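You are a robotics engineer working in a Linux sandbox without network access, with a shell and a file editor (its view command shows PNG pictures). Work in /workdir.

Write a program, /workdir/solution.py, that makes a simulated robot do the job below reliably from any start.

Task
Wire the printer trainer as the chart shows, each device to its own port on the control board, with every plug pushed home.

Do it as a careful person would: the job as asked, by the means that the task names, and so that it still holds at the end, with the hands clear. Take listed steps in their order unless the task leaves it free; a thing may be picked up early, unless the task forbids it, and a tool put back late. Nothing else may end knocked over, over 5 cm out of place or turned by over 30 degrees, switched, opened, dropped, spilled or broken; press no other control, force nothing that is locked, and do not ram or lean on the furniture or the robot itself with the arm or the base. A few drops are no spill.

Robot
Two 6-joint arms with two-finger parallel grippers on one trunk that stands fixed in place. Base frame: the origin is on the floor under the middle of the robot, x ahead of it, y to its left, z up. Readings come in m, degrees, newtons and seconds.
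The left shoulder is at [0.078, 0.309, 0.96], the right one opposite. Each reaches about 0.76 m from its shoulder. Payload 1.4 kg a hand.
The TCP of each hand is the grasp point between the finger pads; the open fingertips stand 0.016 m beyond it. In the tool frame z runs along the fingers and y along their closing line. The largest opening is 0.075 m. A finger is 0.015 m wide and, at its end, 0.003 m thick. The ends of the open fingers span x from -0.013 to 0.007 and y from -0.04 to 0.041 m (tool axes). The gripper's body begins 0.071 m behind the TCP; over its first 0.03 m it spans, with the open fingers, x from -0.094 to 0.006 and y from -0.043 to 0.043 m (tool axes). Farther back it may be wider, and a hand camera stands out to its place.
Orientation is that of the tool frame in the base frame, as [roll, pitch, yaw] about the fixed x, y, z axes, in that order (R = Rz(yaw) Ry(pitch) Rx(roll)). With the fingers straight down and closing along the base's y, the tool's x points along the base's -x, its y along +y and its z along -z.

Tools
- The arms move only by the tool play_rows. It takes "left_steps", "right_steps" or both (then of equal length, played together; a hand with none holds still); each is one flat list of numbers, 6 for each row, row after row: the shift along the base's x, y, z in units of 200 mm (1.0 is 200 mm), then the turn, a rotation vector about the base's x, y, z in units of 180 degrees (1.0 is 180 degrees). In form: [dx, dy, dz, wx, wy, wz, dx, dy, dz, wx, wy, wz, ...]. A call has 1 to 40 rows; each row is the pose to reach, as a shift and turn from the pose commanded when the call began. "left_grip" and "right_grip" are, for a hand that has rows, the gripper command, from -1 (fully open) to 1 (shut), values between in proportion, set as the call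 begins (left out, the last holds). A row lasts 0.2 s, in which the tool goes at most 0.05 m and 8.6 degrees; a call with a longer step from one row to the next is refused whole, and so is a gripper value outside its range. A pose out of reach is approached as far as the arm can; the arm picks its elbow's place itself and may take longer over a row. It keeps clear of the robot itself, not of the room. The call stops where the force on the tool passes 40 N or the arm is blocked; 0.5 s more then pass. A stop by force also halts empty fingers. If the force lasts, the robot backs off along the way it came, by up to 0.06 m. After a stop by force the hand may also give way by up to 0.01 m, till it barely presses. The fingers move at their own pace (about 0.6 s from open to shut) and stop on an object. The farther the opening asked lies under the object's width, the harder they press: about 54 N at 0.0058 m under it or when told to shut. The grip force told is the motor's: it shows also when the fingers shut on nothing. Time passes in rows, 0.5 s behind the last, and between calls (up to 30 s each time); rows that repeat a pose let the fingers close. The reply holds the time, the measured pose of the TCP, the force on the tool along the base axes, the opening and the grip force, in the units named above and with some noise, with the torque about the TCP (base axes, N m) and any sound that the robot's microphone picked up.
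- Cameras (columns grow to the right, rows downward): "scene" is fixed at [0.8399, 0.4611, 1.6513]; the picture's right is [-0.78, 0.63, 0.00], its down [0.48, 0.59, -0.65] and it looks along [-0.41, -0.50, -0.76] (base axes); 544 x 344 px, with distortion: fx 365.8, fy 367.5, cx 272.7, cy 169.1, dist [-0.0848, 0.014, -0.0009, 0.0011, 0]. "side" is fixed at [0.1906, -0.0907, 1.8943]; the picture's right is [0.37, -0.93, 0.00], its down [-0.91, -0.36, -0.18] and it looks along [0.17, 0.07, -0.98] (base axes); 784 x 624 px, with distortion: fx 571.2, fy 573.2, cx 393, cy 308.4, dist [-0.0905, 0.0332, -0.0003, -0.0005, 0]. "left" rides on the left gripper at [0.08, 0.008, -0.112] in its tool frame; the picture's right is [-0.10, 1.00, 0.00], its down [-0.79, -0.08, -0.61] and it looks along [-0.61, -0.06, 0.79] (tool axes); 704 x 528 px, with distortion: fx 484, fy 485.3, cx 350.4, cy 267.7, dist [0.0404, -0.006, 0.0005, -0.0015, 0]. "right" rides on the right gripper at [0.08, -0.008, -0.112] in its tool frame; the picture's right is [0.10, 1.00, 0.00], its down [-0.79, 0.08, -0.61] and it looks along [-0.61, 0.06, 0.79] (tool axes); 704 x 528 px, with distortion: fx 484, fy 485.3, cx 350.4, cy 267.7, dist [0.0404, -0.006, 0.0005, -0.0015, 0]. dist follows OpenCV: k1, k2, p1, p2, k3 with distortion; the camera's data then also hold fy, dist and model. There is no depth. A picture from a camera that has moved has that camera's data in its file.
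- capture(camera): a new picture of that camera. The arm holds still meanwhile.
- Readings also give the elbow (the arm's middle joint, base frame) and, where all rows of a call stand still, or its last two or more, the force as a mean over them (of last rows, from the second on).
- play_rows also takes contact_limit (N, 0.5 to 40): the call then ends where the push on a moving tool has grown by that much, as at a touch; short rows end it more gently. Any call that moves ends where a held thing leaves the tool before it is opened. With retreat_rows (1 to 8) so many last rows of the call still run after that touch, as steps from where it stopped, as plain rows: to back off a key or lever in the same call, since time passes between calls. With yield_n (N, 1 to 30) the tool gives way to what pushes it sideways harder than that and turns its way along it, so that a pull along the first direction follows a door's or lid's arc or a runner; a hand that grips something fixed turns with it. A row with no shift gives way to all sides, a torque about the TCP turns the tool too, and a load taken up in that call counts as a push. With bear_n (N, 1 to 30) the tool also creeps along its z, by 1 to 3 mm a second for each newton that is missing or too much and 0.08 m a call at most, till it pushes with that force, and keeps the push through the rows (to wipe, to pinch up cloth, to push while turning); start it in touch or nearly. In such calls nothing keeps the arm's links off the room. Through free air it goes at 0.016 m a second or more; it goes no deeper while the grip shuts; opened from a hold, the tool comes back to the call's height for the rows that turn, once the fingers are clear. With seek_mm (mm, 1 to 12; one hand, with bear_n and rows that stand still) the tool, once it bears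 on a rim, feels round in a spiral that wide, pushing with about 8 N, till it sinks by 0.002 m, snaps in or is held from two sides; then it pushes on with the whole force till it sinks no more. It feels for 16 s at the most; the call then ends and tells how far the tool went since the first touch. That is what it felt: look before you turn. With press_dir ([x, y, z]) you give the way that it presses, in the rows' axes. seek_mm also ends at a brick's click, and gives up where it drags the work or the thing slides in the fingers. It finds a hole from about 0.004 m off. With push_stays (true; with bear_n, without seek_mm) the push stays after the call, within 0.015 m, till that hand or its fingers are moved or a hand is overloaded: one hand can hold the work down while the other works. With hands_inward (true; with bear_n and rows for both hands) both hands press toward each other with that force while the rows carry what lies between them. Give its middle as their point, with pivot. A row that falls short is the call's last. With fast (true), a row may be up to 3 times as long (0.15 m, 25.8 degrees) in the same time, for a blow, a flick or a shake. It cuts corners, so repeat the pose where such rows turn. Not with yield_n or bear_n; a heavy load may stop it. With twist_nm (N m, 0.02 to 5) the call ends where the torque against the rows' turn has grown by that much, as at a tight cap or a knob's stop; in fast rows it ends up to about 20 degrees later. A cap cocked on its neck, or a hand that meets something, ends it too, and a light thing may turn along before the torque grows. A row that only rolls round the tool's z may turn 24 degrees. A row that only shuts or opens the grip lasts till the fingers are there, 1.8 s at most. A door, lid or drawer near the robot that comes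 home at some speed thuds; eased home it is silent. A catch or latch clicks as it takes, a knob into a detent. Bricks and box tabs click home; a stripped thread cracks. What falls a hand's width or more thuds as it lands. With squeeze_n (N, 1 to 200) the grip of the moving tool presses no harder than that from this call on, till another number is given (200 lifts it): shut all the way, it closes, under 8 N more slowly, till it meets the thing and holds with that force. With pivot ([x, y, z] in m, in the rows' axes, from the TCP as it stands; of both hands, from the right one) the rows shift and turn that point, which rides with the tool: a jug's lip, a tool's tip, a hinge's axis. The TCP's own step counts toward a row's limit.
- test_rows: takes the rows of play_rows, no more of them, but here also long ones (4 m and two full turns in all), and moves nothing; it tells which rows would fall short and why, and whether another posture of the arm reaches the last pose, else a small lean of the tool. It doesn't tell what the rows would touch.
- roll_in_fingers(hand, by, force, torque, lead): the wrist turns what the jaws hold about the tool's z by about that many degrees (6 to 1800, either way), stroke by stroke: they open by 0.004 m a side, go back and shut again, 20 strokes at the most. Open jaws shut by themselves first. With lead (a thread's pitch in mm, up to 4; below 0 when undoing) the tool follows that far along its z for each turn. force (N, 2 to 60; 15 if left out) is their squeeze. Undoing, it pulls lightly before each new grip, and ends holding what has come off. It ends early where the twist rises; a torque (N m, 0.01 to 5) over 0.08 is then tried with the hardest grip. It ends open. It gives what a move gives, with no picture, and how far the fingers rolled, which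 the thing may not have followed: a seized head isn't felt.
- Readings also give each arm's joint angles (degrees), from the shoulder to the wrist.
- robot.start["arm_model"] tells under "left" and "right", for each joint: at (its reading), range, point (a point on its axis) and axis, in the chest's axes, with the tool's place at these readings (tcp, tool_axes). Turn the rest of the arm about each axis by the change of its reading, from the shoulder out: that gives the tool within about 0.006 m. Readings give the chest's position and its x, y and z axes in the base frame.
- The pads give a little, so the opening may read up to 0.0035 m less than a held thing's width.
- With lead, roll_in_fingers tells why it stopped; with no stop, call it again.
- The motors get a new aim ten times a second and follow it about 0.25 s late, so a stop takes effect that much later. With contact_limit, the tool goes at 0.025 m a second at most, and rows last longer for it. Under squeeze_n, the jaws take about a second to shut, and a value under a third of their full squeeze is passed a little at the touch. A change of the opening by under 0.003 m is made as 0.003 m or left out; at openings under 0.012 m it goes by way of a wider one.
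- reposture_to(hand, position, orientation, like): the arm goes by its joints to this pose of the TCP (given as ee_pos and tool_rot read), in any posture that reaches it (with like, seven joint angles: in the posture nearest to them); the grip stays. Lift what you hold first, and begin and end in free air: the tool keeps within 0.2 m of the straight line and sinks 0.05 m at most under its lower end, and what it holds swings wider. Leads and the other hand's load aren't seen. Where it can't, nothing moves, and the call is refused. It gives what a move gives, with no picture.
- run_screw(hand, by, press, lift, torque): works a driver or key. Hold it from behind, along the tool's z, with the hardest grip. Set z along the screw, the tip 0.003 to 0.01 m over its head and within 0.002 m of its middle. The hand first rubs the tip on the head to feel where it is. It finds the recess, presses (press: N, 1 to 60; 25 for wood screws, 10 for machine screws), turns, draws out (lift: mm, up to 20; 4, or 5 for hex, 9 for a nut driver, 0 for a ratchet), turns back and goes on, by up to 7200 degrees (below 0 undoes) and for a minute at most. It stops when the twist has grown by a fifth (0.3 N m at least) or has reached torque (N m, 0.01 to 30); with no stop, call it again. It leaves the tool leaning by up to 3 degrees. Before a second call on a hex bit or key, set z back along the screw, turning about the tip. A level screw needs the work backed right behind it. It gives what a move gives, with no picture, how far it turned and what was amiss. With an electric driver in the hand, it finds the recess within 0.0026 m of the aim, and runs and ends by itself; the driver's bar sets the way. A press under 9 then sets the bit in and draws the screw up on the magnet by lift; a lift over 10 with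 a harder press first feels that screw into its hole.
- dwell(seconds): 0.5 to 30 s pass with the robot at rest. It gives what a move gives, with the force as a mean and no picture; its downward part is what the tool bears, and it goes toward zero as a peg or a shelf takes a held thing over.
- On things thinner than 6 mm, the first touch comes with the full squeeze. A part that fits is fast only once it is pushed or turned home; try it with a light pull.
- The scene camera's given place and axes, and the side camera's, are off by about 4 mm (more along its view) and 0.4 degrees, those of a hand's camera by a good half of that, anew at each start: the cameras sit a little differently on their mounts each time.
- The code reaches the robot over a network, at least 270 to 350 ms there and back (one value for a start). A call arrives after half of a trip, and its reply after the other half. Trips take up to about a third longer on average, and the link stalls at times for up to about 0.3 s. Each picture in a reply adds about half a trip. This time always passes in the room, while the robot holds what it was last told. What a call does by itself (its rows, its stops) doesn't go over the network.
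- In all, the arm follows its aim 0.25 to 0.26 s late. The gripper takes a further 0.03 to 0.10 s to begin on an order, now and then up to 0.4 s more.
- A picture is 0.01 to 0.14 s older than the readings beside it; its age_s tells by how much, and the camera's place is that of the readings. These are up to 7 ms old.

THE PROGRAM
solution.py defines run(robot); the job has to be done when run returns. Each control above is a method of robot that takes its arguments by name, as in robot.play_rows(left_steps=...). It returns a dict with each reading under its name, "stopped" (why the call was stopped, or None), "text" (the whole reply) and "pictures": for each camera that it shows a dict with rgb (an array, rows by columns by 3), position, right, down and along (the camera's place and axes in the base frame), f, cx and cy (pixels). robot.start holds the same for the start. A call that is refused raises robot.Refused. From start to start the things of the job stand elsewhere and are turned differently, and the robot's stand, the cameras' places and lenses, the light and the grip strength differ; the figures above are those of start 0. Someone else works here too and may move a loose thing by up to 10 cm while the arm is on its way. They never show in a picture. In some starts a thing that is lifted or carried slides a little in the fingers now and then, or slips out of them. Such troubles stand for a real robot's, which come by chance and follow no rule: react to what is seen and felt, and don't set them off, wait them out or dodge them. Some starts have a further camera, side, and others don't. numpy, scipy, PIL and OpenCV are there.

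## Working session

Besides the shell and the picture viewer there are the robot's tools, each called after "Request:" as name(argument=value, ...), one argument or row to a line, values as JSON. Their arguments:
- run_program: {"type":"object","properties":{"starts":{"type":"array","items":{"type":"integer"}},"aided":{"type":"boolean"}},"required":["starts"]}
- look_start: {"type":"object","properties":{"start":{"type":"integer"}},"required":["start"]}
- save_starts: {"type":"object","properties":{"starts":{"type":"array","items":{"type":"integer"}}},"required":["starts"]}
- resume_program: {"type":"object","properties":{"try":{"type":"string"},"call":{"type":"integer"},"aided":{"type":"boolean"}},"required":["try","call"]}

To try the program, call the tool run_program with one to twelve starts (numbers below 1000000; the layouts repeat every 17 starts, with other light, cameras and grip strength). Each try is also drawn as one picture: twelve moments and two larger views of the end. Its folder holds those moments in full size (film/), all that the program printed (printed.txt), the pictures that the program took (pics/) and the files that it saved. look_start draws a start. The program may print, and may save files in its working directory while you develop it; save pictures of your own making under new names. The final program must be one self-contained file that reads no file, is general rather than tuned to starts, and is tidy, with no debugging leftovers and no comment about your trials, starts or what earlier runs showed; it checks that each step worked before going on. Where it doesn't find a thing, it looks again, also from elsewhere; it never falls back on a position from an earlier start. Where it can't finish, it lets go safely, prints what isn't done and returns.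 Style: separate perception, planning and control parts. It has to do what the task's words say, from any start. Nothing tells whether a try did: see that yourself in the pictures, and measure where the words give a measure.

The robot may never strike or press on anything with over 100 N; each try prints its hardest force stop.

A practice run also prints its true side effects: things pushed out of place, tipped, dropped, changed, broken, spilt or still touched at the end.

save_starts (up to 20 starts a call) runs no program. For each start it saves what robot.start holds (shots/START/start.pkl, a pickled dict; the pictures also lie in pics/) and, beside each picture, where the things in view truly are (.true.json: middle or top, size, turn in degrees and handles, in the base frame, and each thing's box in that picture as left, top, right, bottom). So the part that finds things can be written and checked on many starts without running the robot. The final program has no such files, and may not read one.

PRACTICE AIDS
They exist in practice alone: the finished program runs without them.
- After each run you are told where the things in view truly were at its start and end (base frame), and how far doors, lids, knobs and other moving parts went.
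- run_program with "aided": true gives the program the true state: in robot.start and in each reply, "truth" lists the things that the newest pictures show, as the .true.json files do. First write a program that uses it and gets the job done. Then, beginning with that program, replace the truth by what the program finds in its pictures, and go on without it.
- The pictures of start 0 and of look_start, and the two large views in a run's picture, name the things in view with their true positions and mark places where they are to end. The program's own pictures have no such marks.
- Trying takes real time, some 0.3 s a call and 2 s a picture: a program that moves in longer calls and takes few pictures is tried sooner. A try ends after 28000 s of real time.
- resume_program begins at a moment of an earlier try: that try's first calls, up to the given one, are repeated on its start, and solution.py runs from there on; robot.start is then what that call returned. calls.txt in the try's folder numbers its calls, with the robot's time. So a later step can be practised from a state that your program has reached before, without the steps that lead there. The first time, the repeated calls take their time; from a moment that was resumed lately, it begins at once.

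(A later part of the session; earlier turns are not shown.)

View /workdir/pics/m1.png

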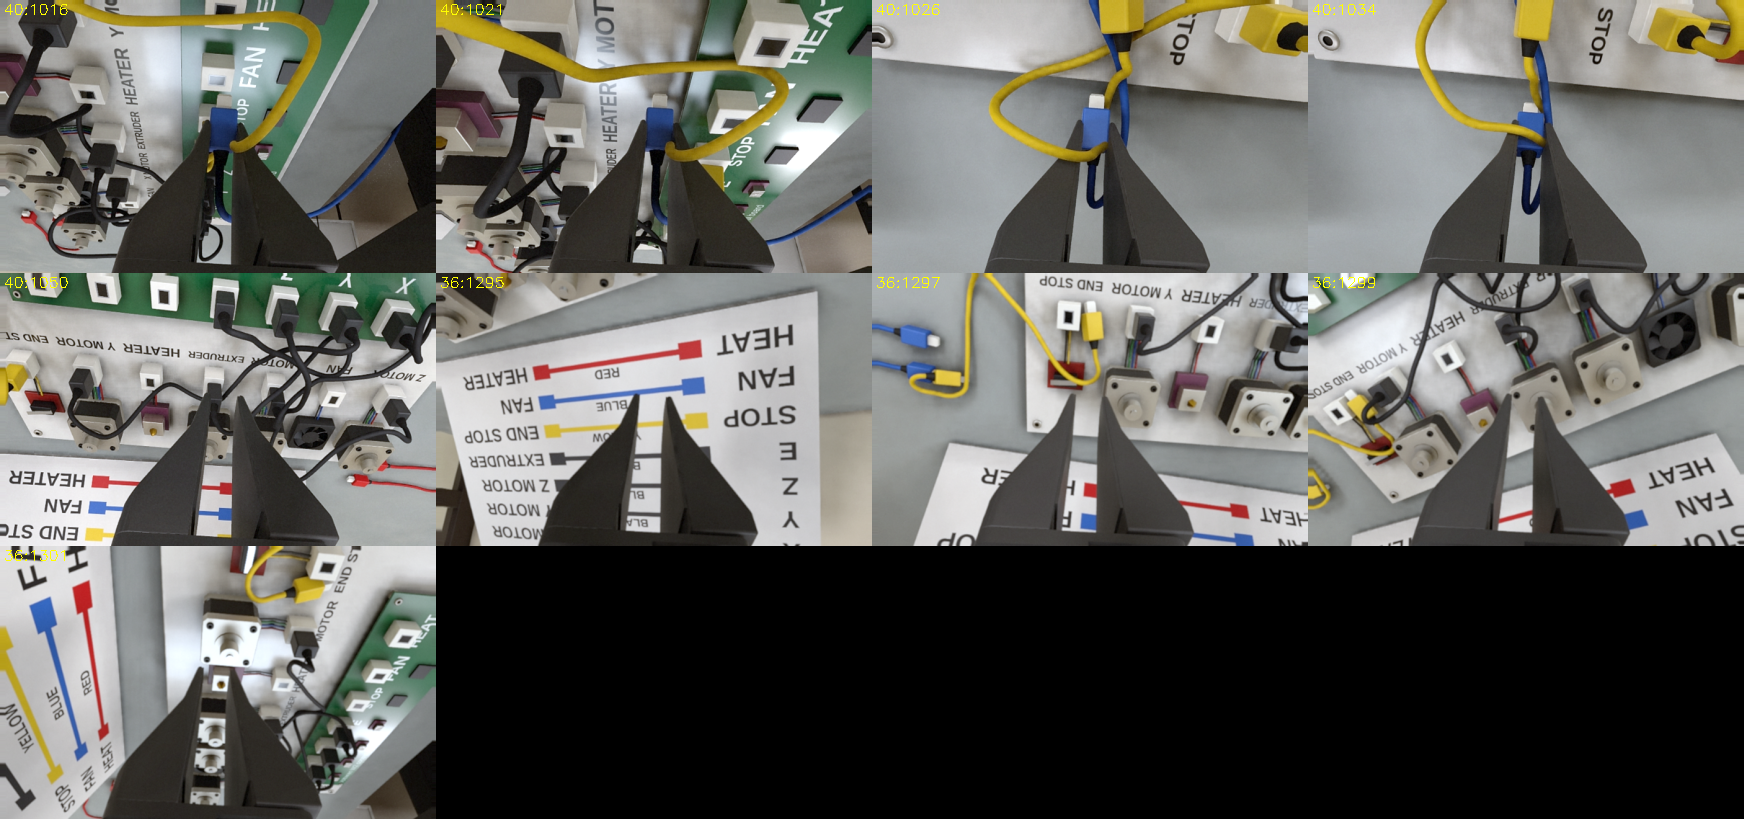

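```bash
cd /workdir; wc -l src/*.py; cat src/g_task.py
```

```text
   421 src/a_models.py
   282 src/b_views.py
   455 src/c_plugs.py
    93 src/d_cables.py
   528 src/e_planning.py
   233 src/f_control.py
   660 src/g_task.py
  2672 total


# ========================================================================================== TASK

MOST_ROUNDS = 120


def bell(points, middle, width):
    """A normal density over the table."""
    return np.exp(-0.5 * (norm((points - middle)[:, :2], axis=1) / width) ** 2) / width ** 2


def wiggle(pushes, across):
    """Forces that push down while they circle."""
    return np.outer(pushes, -UP) + across * level(np.arange(len(pushes)) * np.pi / 3)


class Job:
    """Wires the trainer, one plug a round, with one arm at a time."""

    def __init__(self, robot):
        self.robot, self.scene = robot, Scene()
        self.arms = [Arm(robot, hand) for hand in ('right', 'left')]
        self.arm = None  # the one at work
        self.hold = None  # what it holds
        self.sights = []  # the pictures of this round
        self.before = []  # the loose plugs as they lay when a lead was begun
        self.spent = []  # tool poses from which nothing came since the last plug went home
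        self.phantoms = []  # places where a plug seemed to be and was not
        self.layouts = []  # spots where the free end of this lead has been let down
        self.awkward = False  # whether this lead bends away from the robot
        self.fruitless = 0  # rounds since a plug last went home
        self.checked = False  # whether it is known which sockets hold a plug
        self.sweeps = 0

    # ------------------------------------------------------------------------------------ getting about

    def relief(self, without=None):
        return self.scene.relief([plug for plug in self.scene.loose if plug is not without])

    def room(self):
        """The working arm's room; it has less to spare than is kept when planning ahead."""
        return Room(self.arm.calibration, self.relief(), 1.5 * DEG)

    def use(self, arm):
        if arm is not self.arm:
            self.park()
            self.arm = arm

    def park(self):
        """Draws the working arm back to its own side."""
        if self.arm is not None:
            side, room = 1 if self.arm.hand == 'left' else -1, self.room()
            postures = grid(side * np.arange(50, -21, -5), [-5], [85], [84], [90], [-20 * side]) * DEG
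            free = (room.clearance(self.arm.calibration.tool(postures), FULL_OPENING) > 0) & room.arm_clear(postures)
            self.arm.travel(room.relief, postures[free.argmax()], FREE_HEIGHT, hold=0)
            self.arm = None

    def look(self):
        return self.arm.look(self.scene, self.hold)

    def view(self, spots, earlier, arms=None, facing=UP):
        """Takes the picture that tells most of these spots."""
        relief, plans = self.relief(), []
        for arm in arms or self.arms:
            posture, worth = plan_view(Room(arm.calibration, relief), arm.blank, spots, earlier, arm.q, facing)
            plans.append((worth * (1 if arm is self.arm else 0.6), arm, posture))
        worth, arm, posture = max(plans, key=lambda plan: plan[0])
        if worth == 0:
            raise Setback('no camera can be brought to bear')
        self.use(arm)
        arm.travel(relief, posture, FREE_HEIGHT)
        if abs(arm.gap - LOOKING_GAP) > 3 * MM:
            arm.jaws(LOOKING_GAP)
        if any('pop' in other.heard for other in self.arms):
            raise Setback('a plug has come out')
        return self.look()

    def bring(self, tool):
        """Carries the held plug to a tool pose, and comes down on it from above."""
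        arm = self.arm
        change = offset(tool, arm.tool())
        if norm(change[:2]) < 35 * MM and norm(change[3:]) < 30 * DEG:
            arm.rise(max(change[2], 0) + 8 * MM, hold=0)
            arm.line(shifted(tool, (max(-change[2], 0) + 8 * MM) * UP), hold=0)
        else:
            arm.travel(self.relief(), shifted(tool, 16 * MM * UP), CARRYING_HEIGHT, hold=0)
        arm.line(tool, 5 * MM)
        arm.relax()

    def crowding(self, points):
        return crowding(self.sights, points)

    # ------------------------------------------------------------------------------------ finding things

    def locate_trainer(self):
        views = [View(picture) for picture in self.robot.start['pictures'].values()]
        for arm, inward in itertools.product(self.arms, (0.3, 0.7, 1.1)):
            if find_trainer(views) is None:
                home, side = arm.q, 1 if arm.hand == 'left' else -1
                arm.follow([np.array([-side * inward, 0, 1.3, 1.3, np.pi / 2, 0])])
                views.append(arm.capture())
                arm.follow([home])
        trainer = find_trainer(views)
        if trainer is None:
            raise Setback('the trainer was not found')
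        for arm in self.arms:
            arm.calibration = Calibration(arm.kinematics, trainer, arm.mount)

    def calibrate(self, arm):
        """Looks at the trainer from several sides, so that the arm learns where it truly is."""
        spots, sights = np.array([socket.mouth + 8 * MM * UP for socket in self.scene.sockets]), []
        while arm.calibration.pictures < 4:
            if len(sights) == 10:
                raise Setback(f'the {arm.hand} camera does not make out the trainer')
            sights.append(self.view(spots, sights, [arm]))
        return [sight for sight in sights if sight.view.registered][1:]

    def locate_chart(self):
        spots, sights = grid([0.19, 0.26], np.linspace(-0.2, 0.2, 9), [0.05]), []
        scene, known = self.scene, self.scene.chart
        for _ in range(4):
            sights.append(self.view(spots, sights, facing=-level(0.0)))
            scene.chart = find_chart(sights)
            if scene.chart is not None:
                return
            scene.chart = known

    def check_sockets(self, sights):
        """Notes which sockets hold a plug, looking again at those that the pictures leave in doubt."""
        for _ in range(6):
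            empty = Scene()
            fresh = [Evidence(sight.view, sight.white, empty) for sight in sights]
            unseen = [socket for socket in self.scene.sockets if len(showing_best(fresh, socket.mouth + 10 * MM * UP)) < 2]
            if not unseen:
                break
            sights = sights + [self.view(np.array([socket.mouth + 30 * MM * UP for socket in unseen]), sights)]
        for socket in self.scene.sockets:
            socket.quality = quality = seated_quality(socket, fresh)
            if quality is not None:
                socket.filled = quality > (0.2 if socket.filled else 0.5)
        self.checked = True

    def note_plugs(self, colour, places, relief):
        """Finds the loose plugs of a colour in this round's pictures, and forgets those that are gone."""
        open_sockets = sum(not socket.filled and socket.colour == colour for socket in self.scene.sockets)
        plugs = find_plugs(colour, self.sights, places, relief, open_sockets)
        for plug in plugs:
            plug.quality *= 0.5 ** sum(norm(plug.middle() - place) < 12 * MM for place in self.phantoms)

        def settled(old):
            return (any(norm(old.middle() - plug.middle()) < 12 * MM for plug in plugs)
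                    or len(showing_best(self.sights, old.middle())) > 1 and norm(places - old.middle(), axis=1).min() < 8 * MM)

        self.scene.loose = [old for old in self.scene.loose if old.colour != colour or not settled(old)] + plugs
        return plugs

    def first_survey(self):
        relief = self.scene.relief()
        places = resting_places(relief, np.array([-0.22, -0.42]), np.array([0.24, 0.42]), 22 * MM)
        for side in (1, -1):
            spots = grid(np.linspace(-0.17, 0.17, 12), side * np.linspace(0.22, 0.31, 4), [8 * MM])
            for _ in range(3):
                self.sights.append(self.view(spots, self.sights))
        for colour in COLOURS:
            self.note_plugs(colour, places, relief)

    def prior(self, places, socket, anchor):
        """How likely each place is for the plug that goes into a socket."""
        if anchor is not None:
            return bell(places, anchor.mouth, 0.11) + 2 * bell(places, socket.mouth if anchor.free_end is None else anchor.free_end, 0.04)
        known = sorted((plug.middle() for plug in self.scene.loose if plug.colour == socket.colour),
                       key=lambda middle: norm(middle - socket.mouth))
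        known = [middle for middle in known if norm(middle - known[0]) < 0.2]
        return 0.15 * bell(places, 0 * UP, 0.3) + sum(bell(places, middle, 0.03) / len(known) for middle in known)

    def search(self, socket, anchor):
        """Looks round for plugs that may go into the socket; with an anchor, for the other end of its lead."""
        colour, relief, self.sights = socket.colour, self.scene.relief(), []
        places, most = resting_places(relief, *TABLE, 45 * MM), 12
        if anchor is not None:
            places, most = places[norm(places - anchor.mouth, axis=1) < CABLE_LENGTH - 0.03], 7
        prior, votes, focus = self.prior(places, socket, anchor), np.zeros(len(places)), None
        for count in range(1, most + 1):
            spots = focus.solid() + 6 * MM * UP if focus else draw_spots(places, prior * np.exp(np.clip(4 * votes, -3, 4)))
            self.sights.append(self.view(spots, self.sights))
            votes += blob_votes(self.sights[-1], colour, places)
            if count > 1:
                plugs = self.note_plugs(colour, places, relief)
                focus = plugs[0] if plugs and focus is None else None
                plugs = plugs if anchor is None else self.mates(anchor, plugs, relief, count)
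                sure = [plug for plug in plugs if plug.quality > (1.3 if count < 0.7 * most else 0.8)
                        and len(showing_best(self.sights, plug.middle())) > 1]
                if sure:
                    return sure
                focus = plugs[0] if plugs and focus else None
        return []

    def mates(self, anchor, plugs, relief, views):
        """The plug that is the other end of the lead in the anchor socket, if it can be told yet.

        Where only one such lead is begun, a mistake shows when the last one is lifted: a plug is pulled out.
        """
        fills = [port.filled + device.filled for port, device in self.scene.connections if port.colour == anchor.colour]
        if not plugs or sum(fills) == 2 * len(fills) - 1:
            return plugs[:1]
        odds = mate_odds(anchor, plugs, self.before, self.sights, relief)
        best, second = np.sort(np.r_[odds, -1])[:-3:-1]
        return [plugs[odds.argmax()]] if best - second > 6.5 - 0.4 * views * (fills.count(1) == 1) and best > 1 else []

    # ------------------------------------------------------------------------------------ handling a plug

    def bias(self, tools):
        """Cost of trying again what has not worked."""
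        return sum(1.5 * np.exp(-(norm(tools[:, :3, 3] - other[:3, 3], axis=1) / 0.025) ** 2
                                - (norm(tools[:, :3, :3] - other[:3, :3], axis=(1, 2)) / 0.6) ** 2) for other in self.spent)

    def choose_move(self, plugs, sockets, anchor):
        """The cheapest way for either arm to get on: (arm, plug, grasp or rake); with no plug, the anchor's is meant."""
        relief, options = self.scene.relief(), []
        for colour in COLOURS:
            if plugs and colour != plugs[0].colour:
                places = [resting_places(relief, plug.middle() - 0.06, plug.middle() + 0.06, 30 * MM) for plug in plugs]
                self.note_plugs(colour, np.concatenate(places), relief)
        for plug, arm in itertools.product(plugs, self.arms):
            course = Trail(plug.frame, plug.colour, self.sights, relief, 0.22).course()
            plug.bend, course = lead_bend(plug, self.scene.loose, course) * (anchor is None), course[:21]
            grasp, raking = self.best_grasp(arm, plug, course, sockets, anchor, self.bias), relaying_cost(plug, sockets) + 4
            options.append((arm, plug, grasp))
            if anchor is None and (grasp is None or grasp.cost > raking):
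                rake = plan_rake(Room(arm.calibration, self.relief(plug)), course, self.bias)
                options.append((arm, plug, rake and replace(rake, cost=raking + rake.cost)))
        if anchor is not None:
            anchor.filled = False
            grasps = [plan_unplugging(Room(arm.calibration, self.relief(), 1.5 * DEG), anchor, self.bias) for arm in self.arms]
            anchor.filled = True
            cost = 10.5 - self.fruitless + len(self.layouts) + 3 * self.awkward
            options += [(arm, None, replace(grasp, cost=cost + 0.3 * grasp.cost)) for arm, grasp in zip(self.arms, grasps)]
        options = [option for option in options if option[2] is not None and np.isfinite(option[2].cost)]
        if not options:
            raise Setback('no hand can get at the plug' if plugs else f'no loose {sockets[0].colour} plug was found')
        return min(options, key=lambda option: option[2].cost + 0.3 * (option[0] is not self.arm))

    def best_grasp(self, arm, plug, course, sockets, anchor, bias):
        """A grasp by the plug's body or, failing that, by its cable's course."""
        room, rest = Room(arm.calibration, self.relief(plug)), [sight.without([plug]) for sight in self.sights]
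        outlook, best = Outlook(room, plug, sockets, anchor), None
        for cable in (None, *cable_stretches(course)):
            grasp = plan_grasp(room, plug, course, outlook, lambda points: crowding(rest, points), bias, cable)
            if grasp is not None and (best is None or grasp.cost < best.cost):
                best = grasp
            if best is not None and best.cost < outlook.relaying + 3:
                break
        return best

    def rake(self, rake):
        arm = self.arm
        self.spent.append(rake.tools[0])
        arm.travel(self.relief(), shifted(rake.tools[0], 20 * MM * UP), FREE_HEIGHT, opening=0)
        arm.line(shifted(rake.tools[0], 4 * MM * UP), 6 * MM)
        try:
            arm.shove(rake.tools[np.r_[0, 0, 0:len(rake.tools)]], PINCH, -rake.push * UP)
            arm.line(shifted(arm.tool(), (rake.tools[-3] - rake.tools[-1])[:3, 3] + 3 * MM * UP), hold=0)
        finally:
            arm.rise(0.04)

    def refind(self, plug, sight):
        """The plug in a picture from close by, where the hand may have pushed it by its cable."""
        sight = sight.without([other for other in self.scene.loose if other is not plug])
        seen, relief = realign_plug(plug, sight), self.relief(plug)
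        if seen.quality > 0.45:
            return seen
        places = resting_places(relief, plug.middle() - 0.08, plug.middle() + 0.08, 30 * MM)
        found = [other for other in find_plugs(plug.colour, [sight], places, relief, 1) if other.quality > seen.quality + 0.2]
        if not found and seen.quality < 0.2:
< truncated lines 285-369 >
...nload()
            if carry(sight.view.tool, finger_points(arm.gap, FINGERTIPS, 4))[:, 2].min() < floor + 1.5 * MM:
                raise Setback('the plug is too deep in the fingers')
            hold = self.hold
            self.inspect(sight, floor)
            if self.hold.middle[2] < FINGER[0, 0] + 8 * MM:
                return
            self.hold = replace(hold, gauged=False)  # it stood on something else
        raise Setback('the plug could not be gauged')

    def pivot(self, sockets, anchor, tries):
        """Tips the plug in the fingers by pushing its nose against a side of the trainer or of a motor."""
        arm, room = self.arm, self.room()
        cost, socket, angle = plan_tipping(room, self.hold, sockets, arm.tool()[:3, 3])
        if not np.isfinite(cost) or not angle + 5 * DEG < self.hold.angle < 108 * DEG:
            raise Setback('this hand cannot get the plug to its socket')
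        if not self.hold.gauged and self.hold.angle < 62 * DEG:
            self.gauge(anchor)
            if self.hold.angle < angle + 5 * DEG:
                return
        cost, wall = plan_pivot(room, self.hold, angle, arm.tool()[:3, 3], socket, anchor, self.crowding, self.bias)
        if not np.isfinite(cost):
            raise Setback('there is no wall to tip the plug against')
        self.spent.append(wall.against(self.hold, self.hold.angle))
        self.bring(shifted(self.spent[-1], wall.normal * 9 * MM + 3 * MM * UP))
        self.inspect(self.look())
        felt = self.feel(replace(wall, spot=wall.spot - min(tries, 2) * 0.8 * MM * UP))
        if felt is not None:
            arm.jaws(0, 1, 4)
            try:
                self.swivel(felt, angle - max(tries - 1, 0) * 3 * DEG)
            finally:
                arm.jaws(0)
        arm.line(shifted(arm.tool(), wall.normal * 10 * MM + 8 * MM * UP))
        self.inspect(self.look())

    def feel(self, wall):
        """Moves the plug's lip up to a wall; gives the wall as it was felt, or None if it was missed."""
        arm, hold = self.arm, self.hold
        goal, lip = wall.against(hold, hold.angle), hold.lip(hold.angle)
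        apart, force = np.array([[9, 9, 5, 0, 0, 0], [0, 0, 0, 1, 2.5, 3]])
        arm.shove(shifted(goal, np.outer(apart, wall.normal) * MM), lip, np.outer(force, -wall.normal))
        apart = wall.apart(arm.tool(), hold, hold.angle)[0]
        arm.unload()
        return replace(wall, spot=wall.spot + apart * wall.normal) if abs(apart) < 9 * MM else None

    def swivel(self, wall, goal):
        """Pushes the lightly held plug's lip against the wall, stroke by stroke, till the plug is at an angle.

        Each stroke slides the lip up the wall, which helps the plug round.  The wrist is a soft spring:
        what a stroke falls short tells how much force was missing.
        """
        arm, hold, angle, force = self.arm, self.hold, self.hold.angle, 2.2
        angles = np.arange(angle + 12 * DEG, goal - 25 * DEG, -DEG)
        lifts, pushes = np.array([[-1, -1, -1, -0.3, 0.4, 1], [0, 0, 1, 1, 1, 1]])
        high = np.clip(carry(arm.tool(), [hold.lip(angle)])[0, 2] - wall.spot[2], -2 * MM, 4 * MM) + 2 * MM
        for _ in range(10):
            steps = np.linspace(angle, max(angle - 12 * DEG, goal + 4 * DEG), 4)[[0, 0, 0, 1, 2, 3]]
            crept = 2 * MM * ramp(hold.angle - angle, 5 * DEG, 30 * DEG)  # into the fingers
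            tools = shifted(wall.against(hold, steps), np.outer(lifts * wall.slide - high - crept, UP))
            arm.shove(tools, hold.lip(angle), np.outer(pushes, -force * wall.normal))
            angle = angles[abs(wall.apart(arm.tool(), hold, angles)).argmin()]
            self.hold = hold.turned(angle)
            if angle < goal + 10 * DEG:
                break
            force = np.clip(force + WRIST_RATE * 18 * MM * (angle - steps[-1]), 1, 5.5)
            over = carry(arm.tool(), [hold.lip(angle)])[0, 2] - wall.spot[2] - wall.slide + crept
            high = np.clip(high + 0.7 * (over + 1.5 * MM), -2 * MM, 7 * MM)

    def insert(self, sockets, anchor):
        """Tries to push the plug home; gives the socket that it went into, or None if it has to be tipped anew."""
        arm, room, missed, laid = self.arm, self.room(), [], None
        most = max(SEATING_RANGE[1], plan_tipping(room, self.hold, sockets, arm.tool()[:3, 3])[2] + 8 * DEG)
        for _ in range(8):
            if not self.hold.gauged and self.hold.angle < most + 2 * DEG:
                self.gauge(anchor)
            if self.hold.angle < SEATING_RANGE[0]:
                raise Setback('the plug is tipped too far to be seen well')
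            cost, socket, seat = plan_seat(room, self.hold, sockets, arm.tool()[:3, 3], missed[1:])
            if self.hold.angle > most + 4 * DEG * bool(missed) or not np.isfinite(cost):
                return None
            if len(missed) > 1:
                self.sweep(seat)
            over = shifted(Entry(self.hold, seat).landing, 5 * MM * UP)
            if anchor is None and laid is None:
                sockets, laid = [socket], self.lay_out(socket, over)
            self.bring(over)
            self.inspect(self.look())
            if not self.hold.gauged:
                continue
            entered = False
            arm.hears('snap')
            with suppress(Setback):
                entered = self.enter(socket, Entry(self.hold, seat))
                if entered:
                    self.push_home(socket)
            arm.unload()
            if arm.hears('snap'):
                socket.free_end = laid
                return socket
            missed.append(seat)
            self.hold.gauged = entered and len(missed) % 2 == 1
        raise Setback('the plug does not go in')

    def takers(self, sockets, start, sideways=False):
        """The rooms of the arms that could get a plug into one of the sockets."""
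        aimed, relief = pinched(sockets[0].colour, 75 * DEG, sideways), self.relief()
        rooms = [Room(arm.calibration, relief) for arm in self.arms]
        return [room for room in rooms if np.isfinite(plan_tipping(room, aimed, sockets, start)[0])]

    def lay_out(self, port, tool):
        """Lifts the lead till its other end hangs free, and lets that down on the bare table; gives the spot."""
        arm, device = self.arm, dict(self.scene.connections)[port]
        path, spot = plan_layout(self.room(), arm.posture(tool), self.takers([device], port.mouth), device, self.layouts, self.crowding)
        self.layouts, self.awkward = self.layouts + [spot], bool(bends_away(self.hold, tool))
        arm.travel(self.relief(), path[0], HANGING_HEIGHT, hold=5)
        arm.follow(path[1:], hold=0)
        return spot

    def sweep(self, seat):
        """Brushes the nose over a mouth, to clear it of any cable."""
        self.sweeps += 1
        ends = plan_sweep(self.room(), self.hold, seat, self.sweeps)
        if ends is not None:
            self.bring(ends[0])
            self.arm.shove(nudged(ends[0], np.outer(np.arange(1, 8) / 7, offset(ends[1], ends[0]))), PINCH, 0 * UP)

    def enter(self, socket, entry):
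        """Sets the nose's corner into the mouth, draws it into the hole's corner and stands the plug up there."""
        arm = self.arm
        landing, corner = (carry(tool, [entry.corner])[0] for tool in (entry.landing, entry.tools[0]))
        for _ in range(2):
            arm.lower(entry.corner, landing, 0.8 * MM, 3, beyond=0.3 * DEG)
            if carry(arm.tool(), [entry.corner])[0, 2] < landing[2] + 2.5 * MM:
                break
        touching, way = arm.q, entry.ways.sum(0)
        for forces in ([0, 0, 0, 1, 2, 2.7, 3], [3, 4, 4.7, 5]):
            arm.press(touching, entry.corner, np.outer(forces, way) - 1.3 * UP)
            off = carry(arm.tool(), [entry.corner])[0] - corner
            self.slid = forces[-1], entry.ways @ off, off[2]
            if (entry.ways @ off).min() > -1.3 * MM:
                break
        if abs(off).max() > 7 * MM:
            return False
        tools = shifted(entry.tools[1:], off - np.outer(np.linspace(1, 3.5, 6), MM * UP))
        arm.shove(tools, entry.corner, np.outer(np.linspace(2.6, 1, 6), way) - 5 * UP)
        return abs(self.tip_from(socket)[:2]).max() < 5.5 * MM

    def tip_from(self, socket):
        return carry(self.arm.tool(), [self.hold.tip()])[0] - socket.mouth

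    def push_home(self, socket):
        """Presses the plug down until it snaps; if need be once more, after letting it settle in looser fingers."""
        arm = self.arm
        if self.bear_down(socket):
            arm.play(arm.q, hold=2)
            arm.jaws(0, 1, 4)
            try:
                arm.press(arm.q, self.hold.tip(), wiggle([2] * 7, 2))
            finally:
                arm.jaws(0)
            self.bear_down(socket)

    def bear_down(self, socket):
        """Presses ever harder with a wiggle; tells whether the plug is left stuck in the hole."""
        arm = self.arm
        touching, sunk = arm.q, self.tip_from(socket)[2]
        with suppress(Setback):  # a stop on force is as good an end of a push as any
            for pushes in ([5, 7, 8, 9, 10, 11, 12], [14, 16, 16], [18, 20, 20], [22, 24, 24], [26, 28, 28], [12, 3]):
                arm.press(touching, self.hold.tip(), wiggle(pushes, 2 * (pushes[-1] > 3)))
                off = self.tip_from(socket)
                if 'snap' in arm.heard or abs(off[:2]).max() > 4 * MM + 0.2 * MM * pushes[-1] or off[2] < sunk - 14 * MM:
                    return False
        off = self.tip_from(socket)
        return 'snap' not in arm.heard and abs(off[:2]).max() < 4.5 * MM and off[2] < max(sunk - 0.8 * MM, -1 * MM)

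    def let_go(self, opening):
        self.hold = None
        self.arm.jaws(opening)
        self.arm.rise(0.035, 10 * MM, hold=0)

    def lay_down(self, sockets, anchor):
        """Lays the held plug where it can be taken well next time."""
        arm, room, hold = self.arm, self.room(), self.hold
        start = arm.tool()[:3, 3]
        tool = plan_rest(room, hold, start, self.takers(sockets, start, hold.sideways), sockets, anchor, self.crowding, self.bias)
        if tool is not None and arm.gap > 1.5 * MM:
            self.spent.append(tool)
            with suppress(Setback):
                arm.travel(room.relief, shifted(tool, 8 * MM * UP), CARRYING_HEIGHT)
                arm.sink(11 * MM)
            arm.unload()
        self.scene.loose.append(Plug(hold.colour, arm.tool() @ hold.frame()))
        if anchor is not None:
            anchor.free_end = self.scene.loose[-1].middle()
        self.let_go(plug_width(hold.colour) + 10 * MM)
        arm.jaws(8 * MM, 10, 5)
        wedged = arm.gap > 10 * MM
        if wedged:
            with suppress(Setback):
                arm.sink(0.035)
        self.let_go(45 * MM if wedged else 18 * MM)

    # ------------------------------------------------------------------------------------ the rounds

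    def free_ports(self, colour):
        return [port for port, device in self.scene.connections if port.colour == colour and not (port.filled or device.filled)]

    def next_task(self):
        """The sockets that the next plug may go into, and the socket that holds its lead's other end, if any."""
        begun = [sorted(pair, key=lambda socket: socket.filled) for pair in self.scene.connections if pair[0].filled != pair[1].filled]
        if begun:
            empty, anchor = min(begun, key=lambda pair: pair[1].free_end is None)
            return [empty], anchor
        return next(filter(None, map(self.free_ports, COLOURS)), []), None

    def round(self, sockets, anchor):
        """Gets a plug into the hand, and pushes it home or else lays it down somewhere better.

        A begun lead whose free end cannot be found or reached is taken out again, and laid out or begun anew.
        """
        colour = sockets[0].colour
        if anchor is None and colour != 'black':
            self.locate_chart()
        plugs = self.search(sockets[0], anchor)
        arm, plug, move = self.choose_move(plugs, sockets, anchor)
        self.fruitless += 1
        if anchor is None or plug is None:
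            self.before = [other for other in self.scene.loose if other.colour == colour and other not in plugs[:bool(anchor)]]
        else:
            anchor.free_end = plug.middle()
        self.use(arm)
        if isinstance(move, Rake):
            return self.rake(move)
        self.spent.append(move.tool)
        try:
            if plug is None:
                seat, anchor = anchor, None
                sockets = self.free_ports(colour) + [next(pair[0] for pair in self.scene.connections if seat in pair)]
                taken = self.unplug(seat, move)
                if self.awkward or len(self.layouts) > 2:
                    taken, self.layouts = False, []
            else:
                taken = self.take(*self.approach(plug, move, sockets, anchor))
            for tries in range(5 * taken):
                socket = self.insert(sockets, anchor)
                if socket is not None:
                    return self.release(socket, anchor)
                self.pivot(sockets, anchor, tries)
        finally:
            if self.hold is not None:
                self.lay_down(sockets, anchor)

    def release(self, socket, anchor):
        """Notes that the held plug is home, and lets go of it."""
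        socket.filled, self.spent, self.phantoms, self.fruitless = True, [], [], 0
        if anchor is not None:
            anchor.free_end, self.layouts = None, []
        self.let_go(max(self.arm.gap + 8 * MM, 18 * MM))

    def prepare(self):
        self.sights = []
        for arm in self.arms:
            self.sights += self.calibrate(arm)
        self.locate_chart()
        self.check_sockets(self.sights)
        self.first_survey()

    def work(self):
        self.locate_trainer()
        prepared = False
        for _ in range(MOST_ROUNDS):
            try:
                self.checked &= not any([arm.hears('pop') for arm in self.arms])
                if not prepared:
                    self.prepare()
                    prepared = True
                if not self.checked or not self.next_task()[0]:
                    self.check_sockets([])
                sockets, anchor = self.next_task()
                if not sockets:
                    return
                self.round(sockets, anchor)
            except Setback as setback:
                print(f'Trying again, as {setback}.')

    def finish(self):
        if self.hold is not None:
            self.let_go(45 * MM)
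        self.park()


def run(robot):
    job = Job(robot)
    for step in (job.work, job.finish):
        try:
            step()
        except (Setback, robot.Refused) as setback:
            print(f'Stopped, as {setback}.')
    missing = [socket.name for socket in job.scene.sockets if not socket.filled]
    print('Not done: no plug in ' + ', '.join(missing) + '.' if missing else 'All plugs are home.')
```

```bash
cd /workdir; sed -n 283,372p src/g_task.py
```

```text
        arm.travel(room.relief, grasp.above(height), FREE_HEIGHT, opening=grasp.opening)
        for _ in range(0 if grasp.by_cable else 7):
            arm.relax()
            seen, now = self.refind(plug, self.look()), arm.tool()
            self.scene.loose[self.scene.loose.index(plug)], seen.bend = seen, plug.bend
            plug, shift, turned = seen, seen.middle() - plug.middle(), not np.allclose(seen.frame[:3, :3], plug.frame[:3, :3])
            grasp.tool = shifted(grasp.tool, shift)
            if turned or abs(shift @ now[:3, 1]) > 6 * MM or room.clearance(grasp.tool, grasp.opening) < -3 * MM:
                grasp = self.best_grasp(arm, plug, plug_tail(plug.frame)[None], sockets, anchor,
                                        lambda tools: 2 * norm(tools[:, :3, :3] - now[:3, :3], axis=(1, 2)))
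                if grasp is None or norm(offset(grasp.tool, now)[3:]) > 50 * DEG:
                    raise Setback('the plug has turned away')
                height = 22 * MM
                arm.line(shifted(now, max(grasp.tool[2, 3] + height - now[2, 3], 0) * UP), hold=0, opening=grasp.opening)
            elif height < 10 * MM and norm(shift) < 6 * MM:
                return plug, grasp
            else:
                height = 6 * MM
            arm.line(grasp.above(height), 6 * MM)
        if not grasp.by_cable:
            raise Setback('the plug keeps shifting')
        arm.line(grasp.above(6 * MM), 6 * MM)
        return plug, grasp

    def take(self, plug, grasp):
        """Closes the fingers on a plug or its cable and lifts it; tells whether the hold may do for seating it."""
        arm = self.arm
        arm.lower(PINCH, carry(grasp.above(-1.5 * MM), [PINCH])[0], 1.3 * MM, 3, 3)
        arm.relax()
        arm.jaws(0, 20, 6)
        least, most = (1.5 * MM, 6 * MM) if grasp.by_cable else (10 * MM, np.hypot(plug_width(plug.colour), PLUG_THICKNESS))
        if not least < arm.gap < most:
            arm.jaws(grasp.opening)
            raise Setback('the fingers did not close on the plug')
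        self.hold = replace(grasp.hold, gauged=True)
        self.scene.loose.remove(plug)
        arm.rise(0.035, opening=0, squeeze_n=200)
        if grasp.by_cable or self.hold.angle < 0:
            return False
        self.inspect(self.look())
        return True

    def unplug(self, socket, grasp):
        """Takes a seated plug out again."""
        arm = self.arm
        arm.travel(self.relief(), grasp.above(45 * MM), FREE_HEIGHT, opening=grasp.opening)
        arm.relax()
        self.look()
        arm.line(grasp.above(6 * MM), 6 * MM)
        self.scene.loose.append(Plug(socket.colour, grasp.tool @ grasp.hold.frame()))
        socket.filled, socket.free_end, self.checked = False, None, False
        taken = self.take(self.scene.loose[-1], grasp)
        self.checked = arm.hears('pop')
        return taken

    def inspect(self, sight, floor=None):
        """Sees how the plug sits in the fingers."""
        arm, hold = self.arm, self.hold
        if arm.gap < PLUG_THICKNESS - 4 * MM:
            raise Setback('the plug has slipped out')
        misfits = abs(arm.gap + PAD_GIVE - np.array([plug_width(hold.colour), PLUG_THICKNESS]))
        hold, quality = fit_hold(replace(hold, sideways=misfits.argmin() == 1), sight, floor)
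        self.quality = quality
        if quality < 26 or hold.angle < SEATING_RANGE[1] and misfits.min() > 1.2 * MM:
            raise Setback('the plug does not sit well in the fingers')
        self.hold = hold

    def gauge(self, anchor):
        """Sets the nose down on a bare spot, which tells how far the plug stands out of the fingers."""
        arm = self.arm
        for _ in range(3):
            tool, floor = plan_touch(self.room(), self.hold, arm.tool(), anchor, self.crowding, self.bias)
            self.spent.append(tool)
            self.bring(shifted(tool, 8 * MM * UP))
            if not (arm.sink(carry(arm.tool(), [self.hold.tip()])[0, 2] - floor + 14 * MM) or arm.sink(16 * MM)):
                raise Setback('the plug met no ground')
            sight = self.look()
            arm.unload()
            if carry(sight.view.tool, finger_points(arm.gap, FINGERTIPS, 4))[:, 2].min() < floor + 1.5 * MM:
                raise Setback('the plug is too deep in the fingers')
            hold = self.hold
            self.inspect(sight, floor)
            if self.hold.middle[2] < FINGER[0, 0] + 8 * MM:
                return
            self.hold = replace(hold, gauged=False)  # it stood on something else
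        raise Setback('the plug could not be gauged')

    def pivot(self, sockets, anchor, tries):
        """Tips the plug in the fingers by pushing its nose against a side of the trainer or of a motor."""
        arm, room = self.arm, self.room()
```

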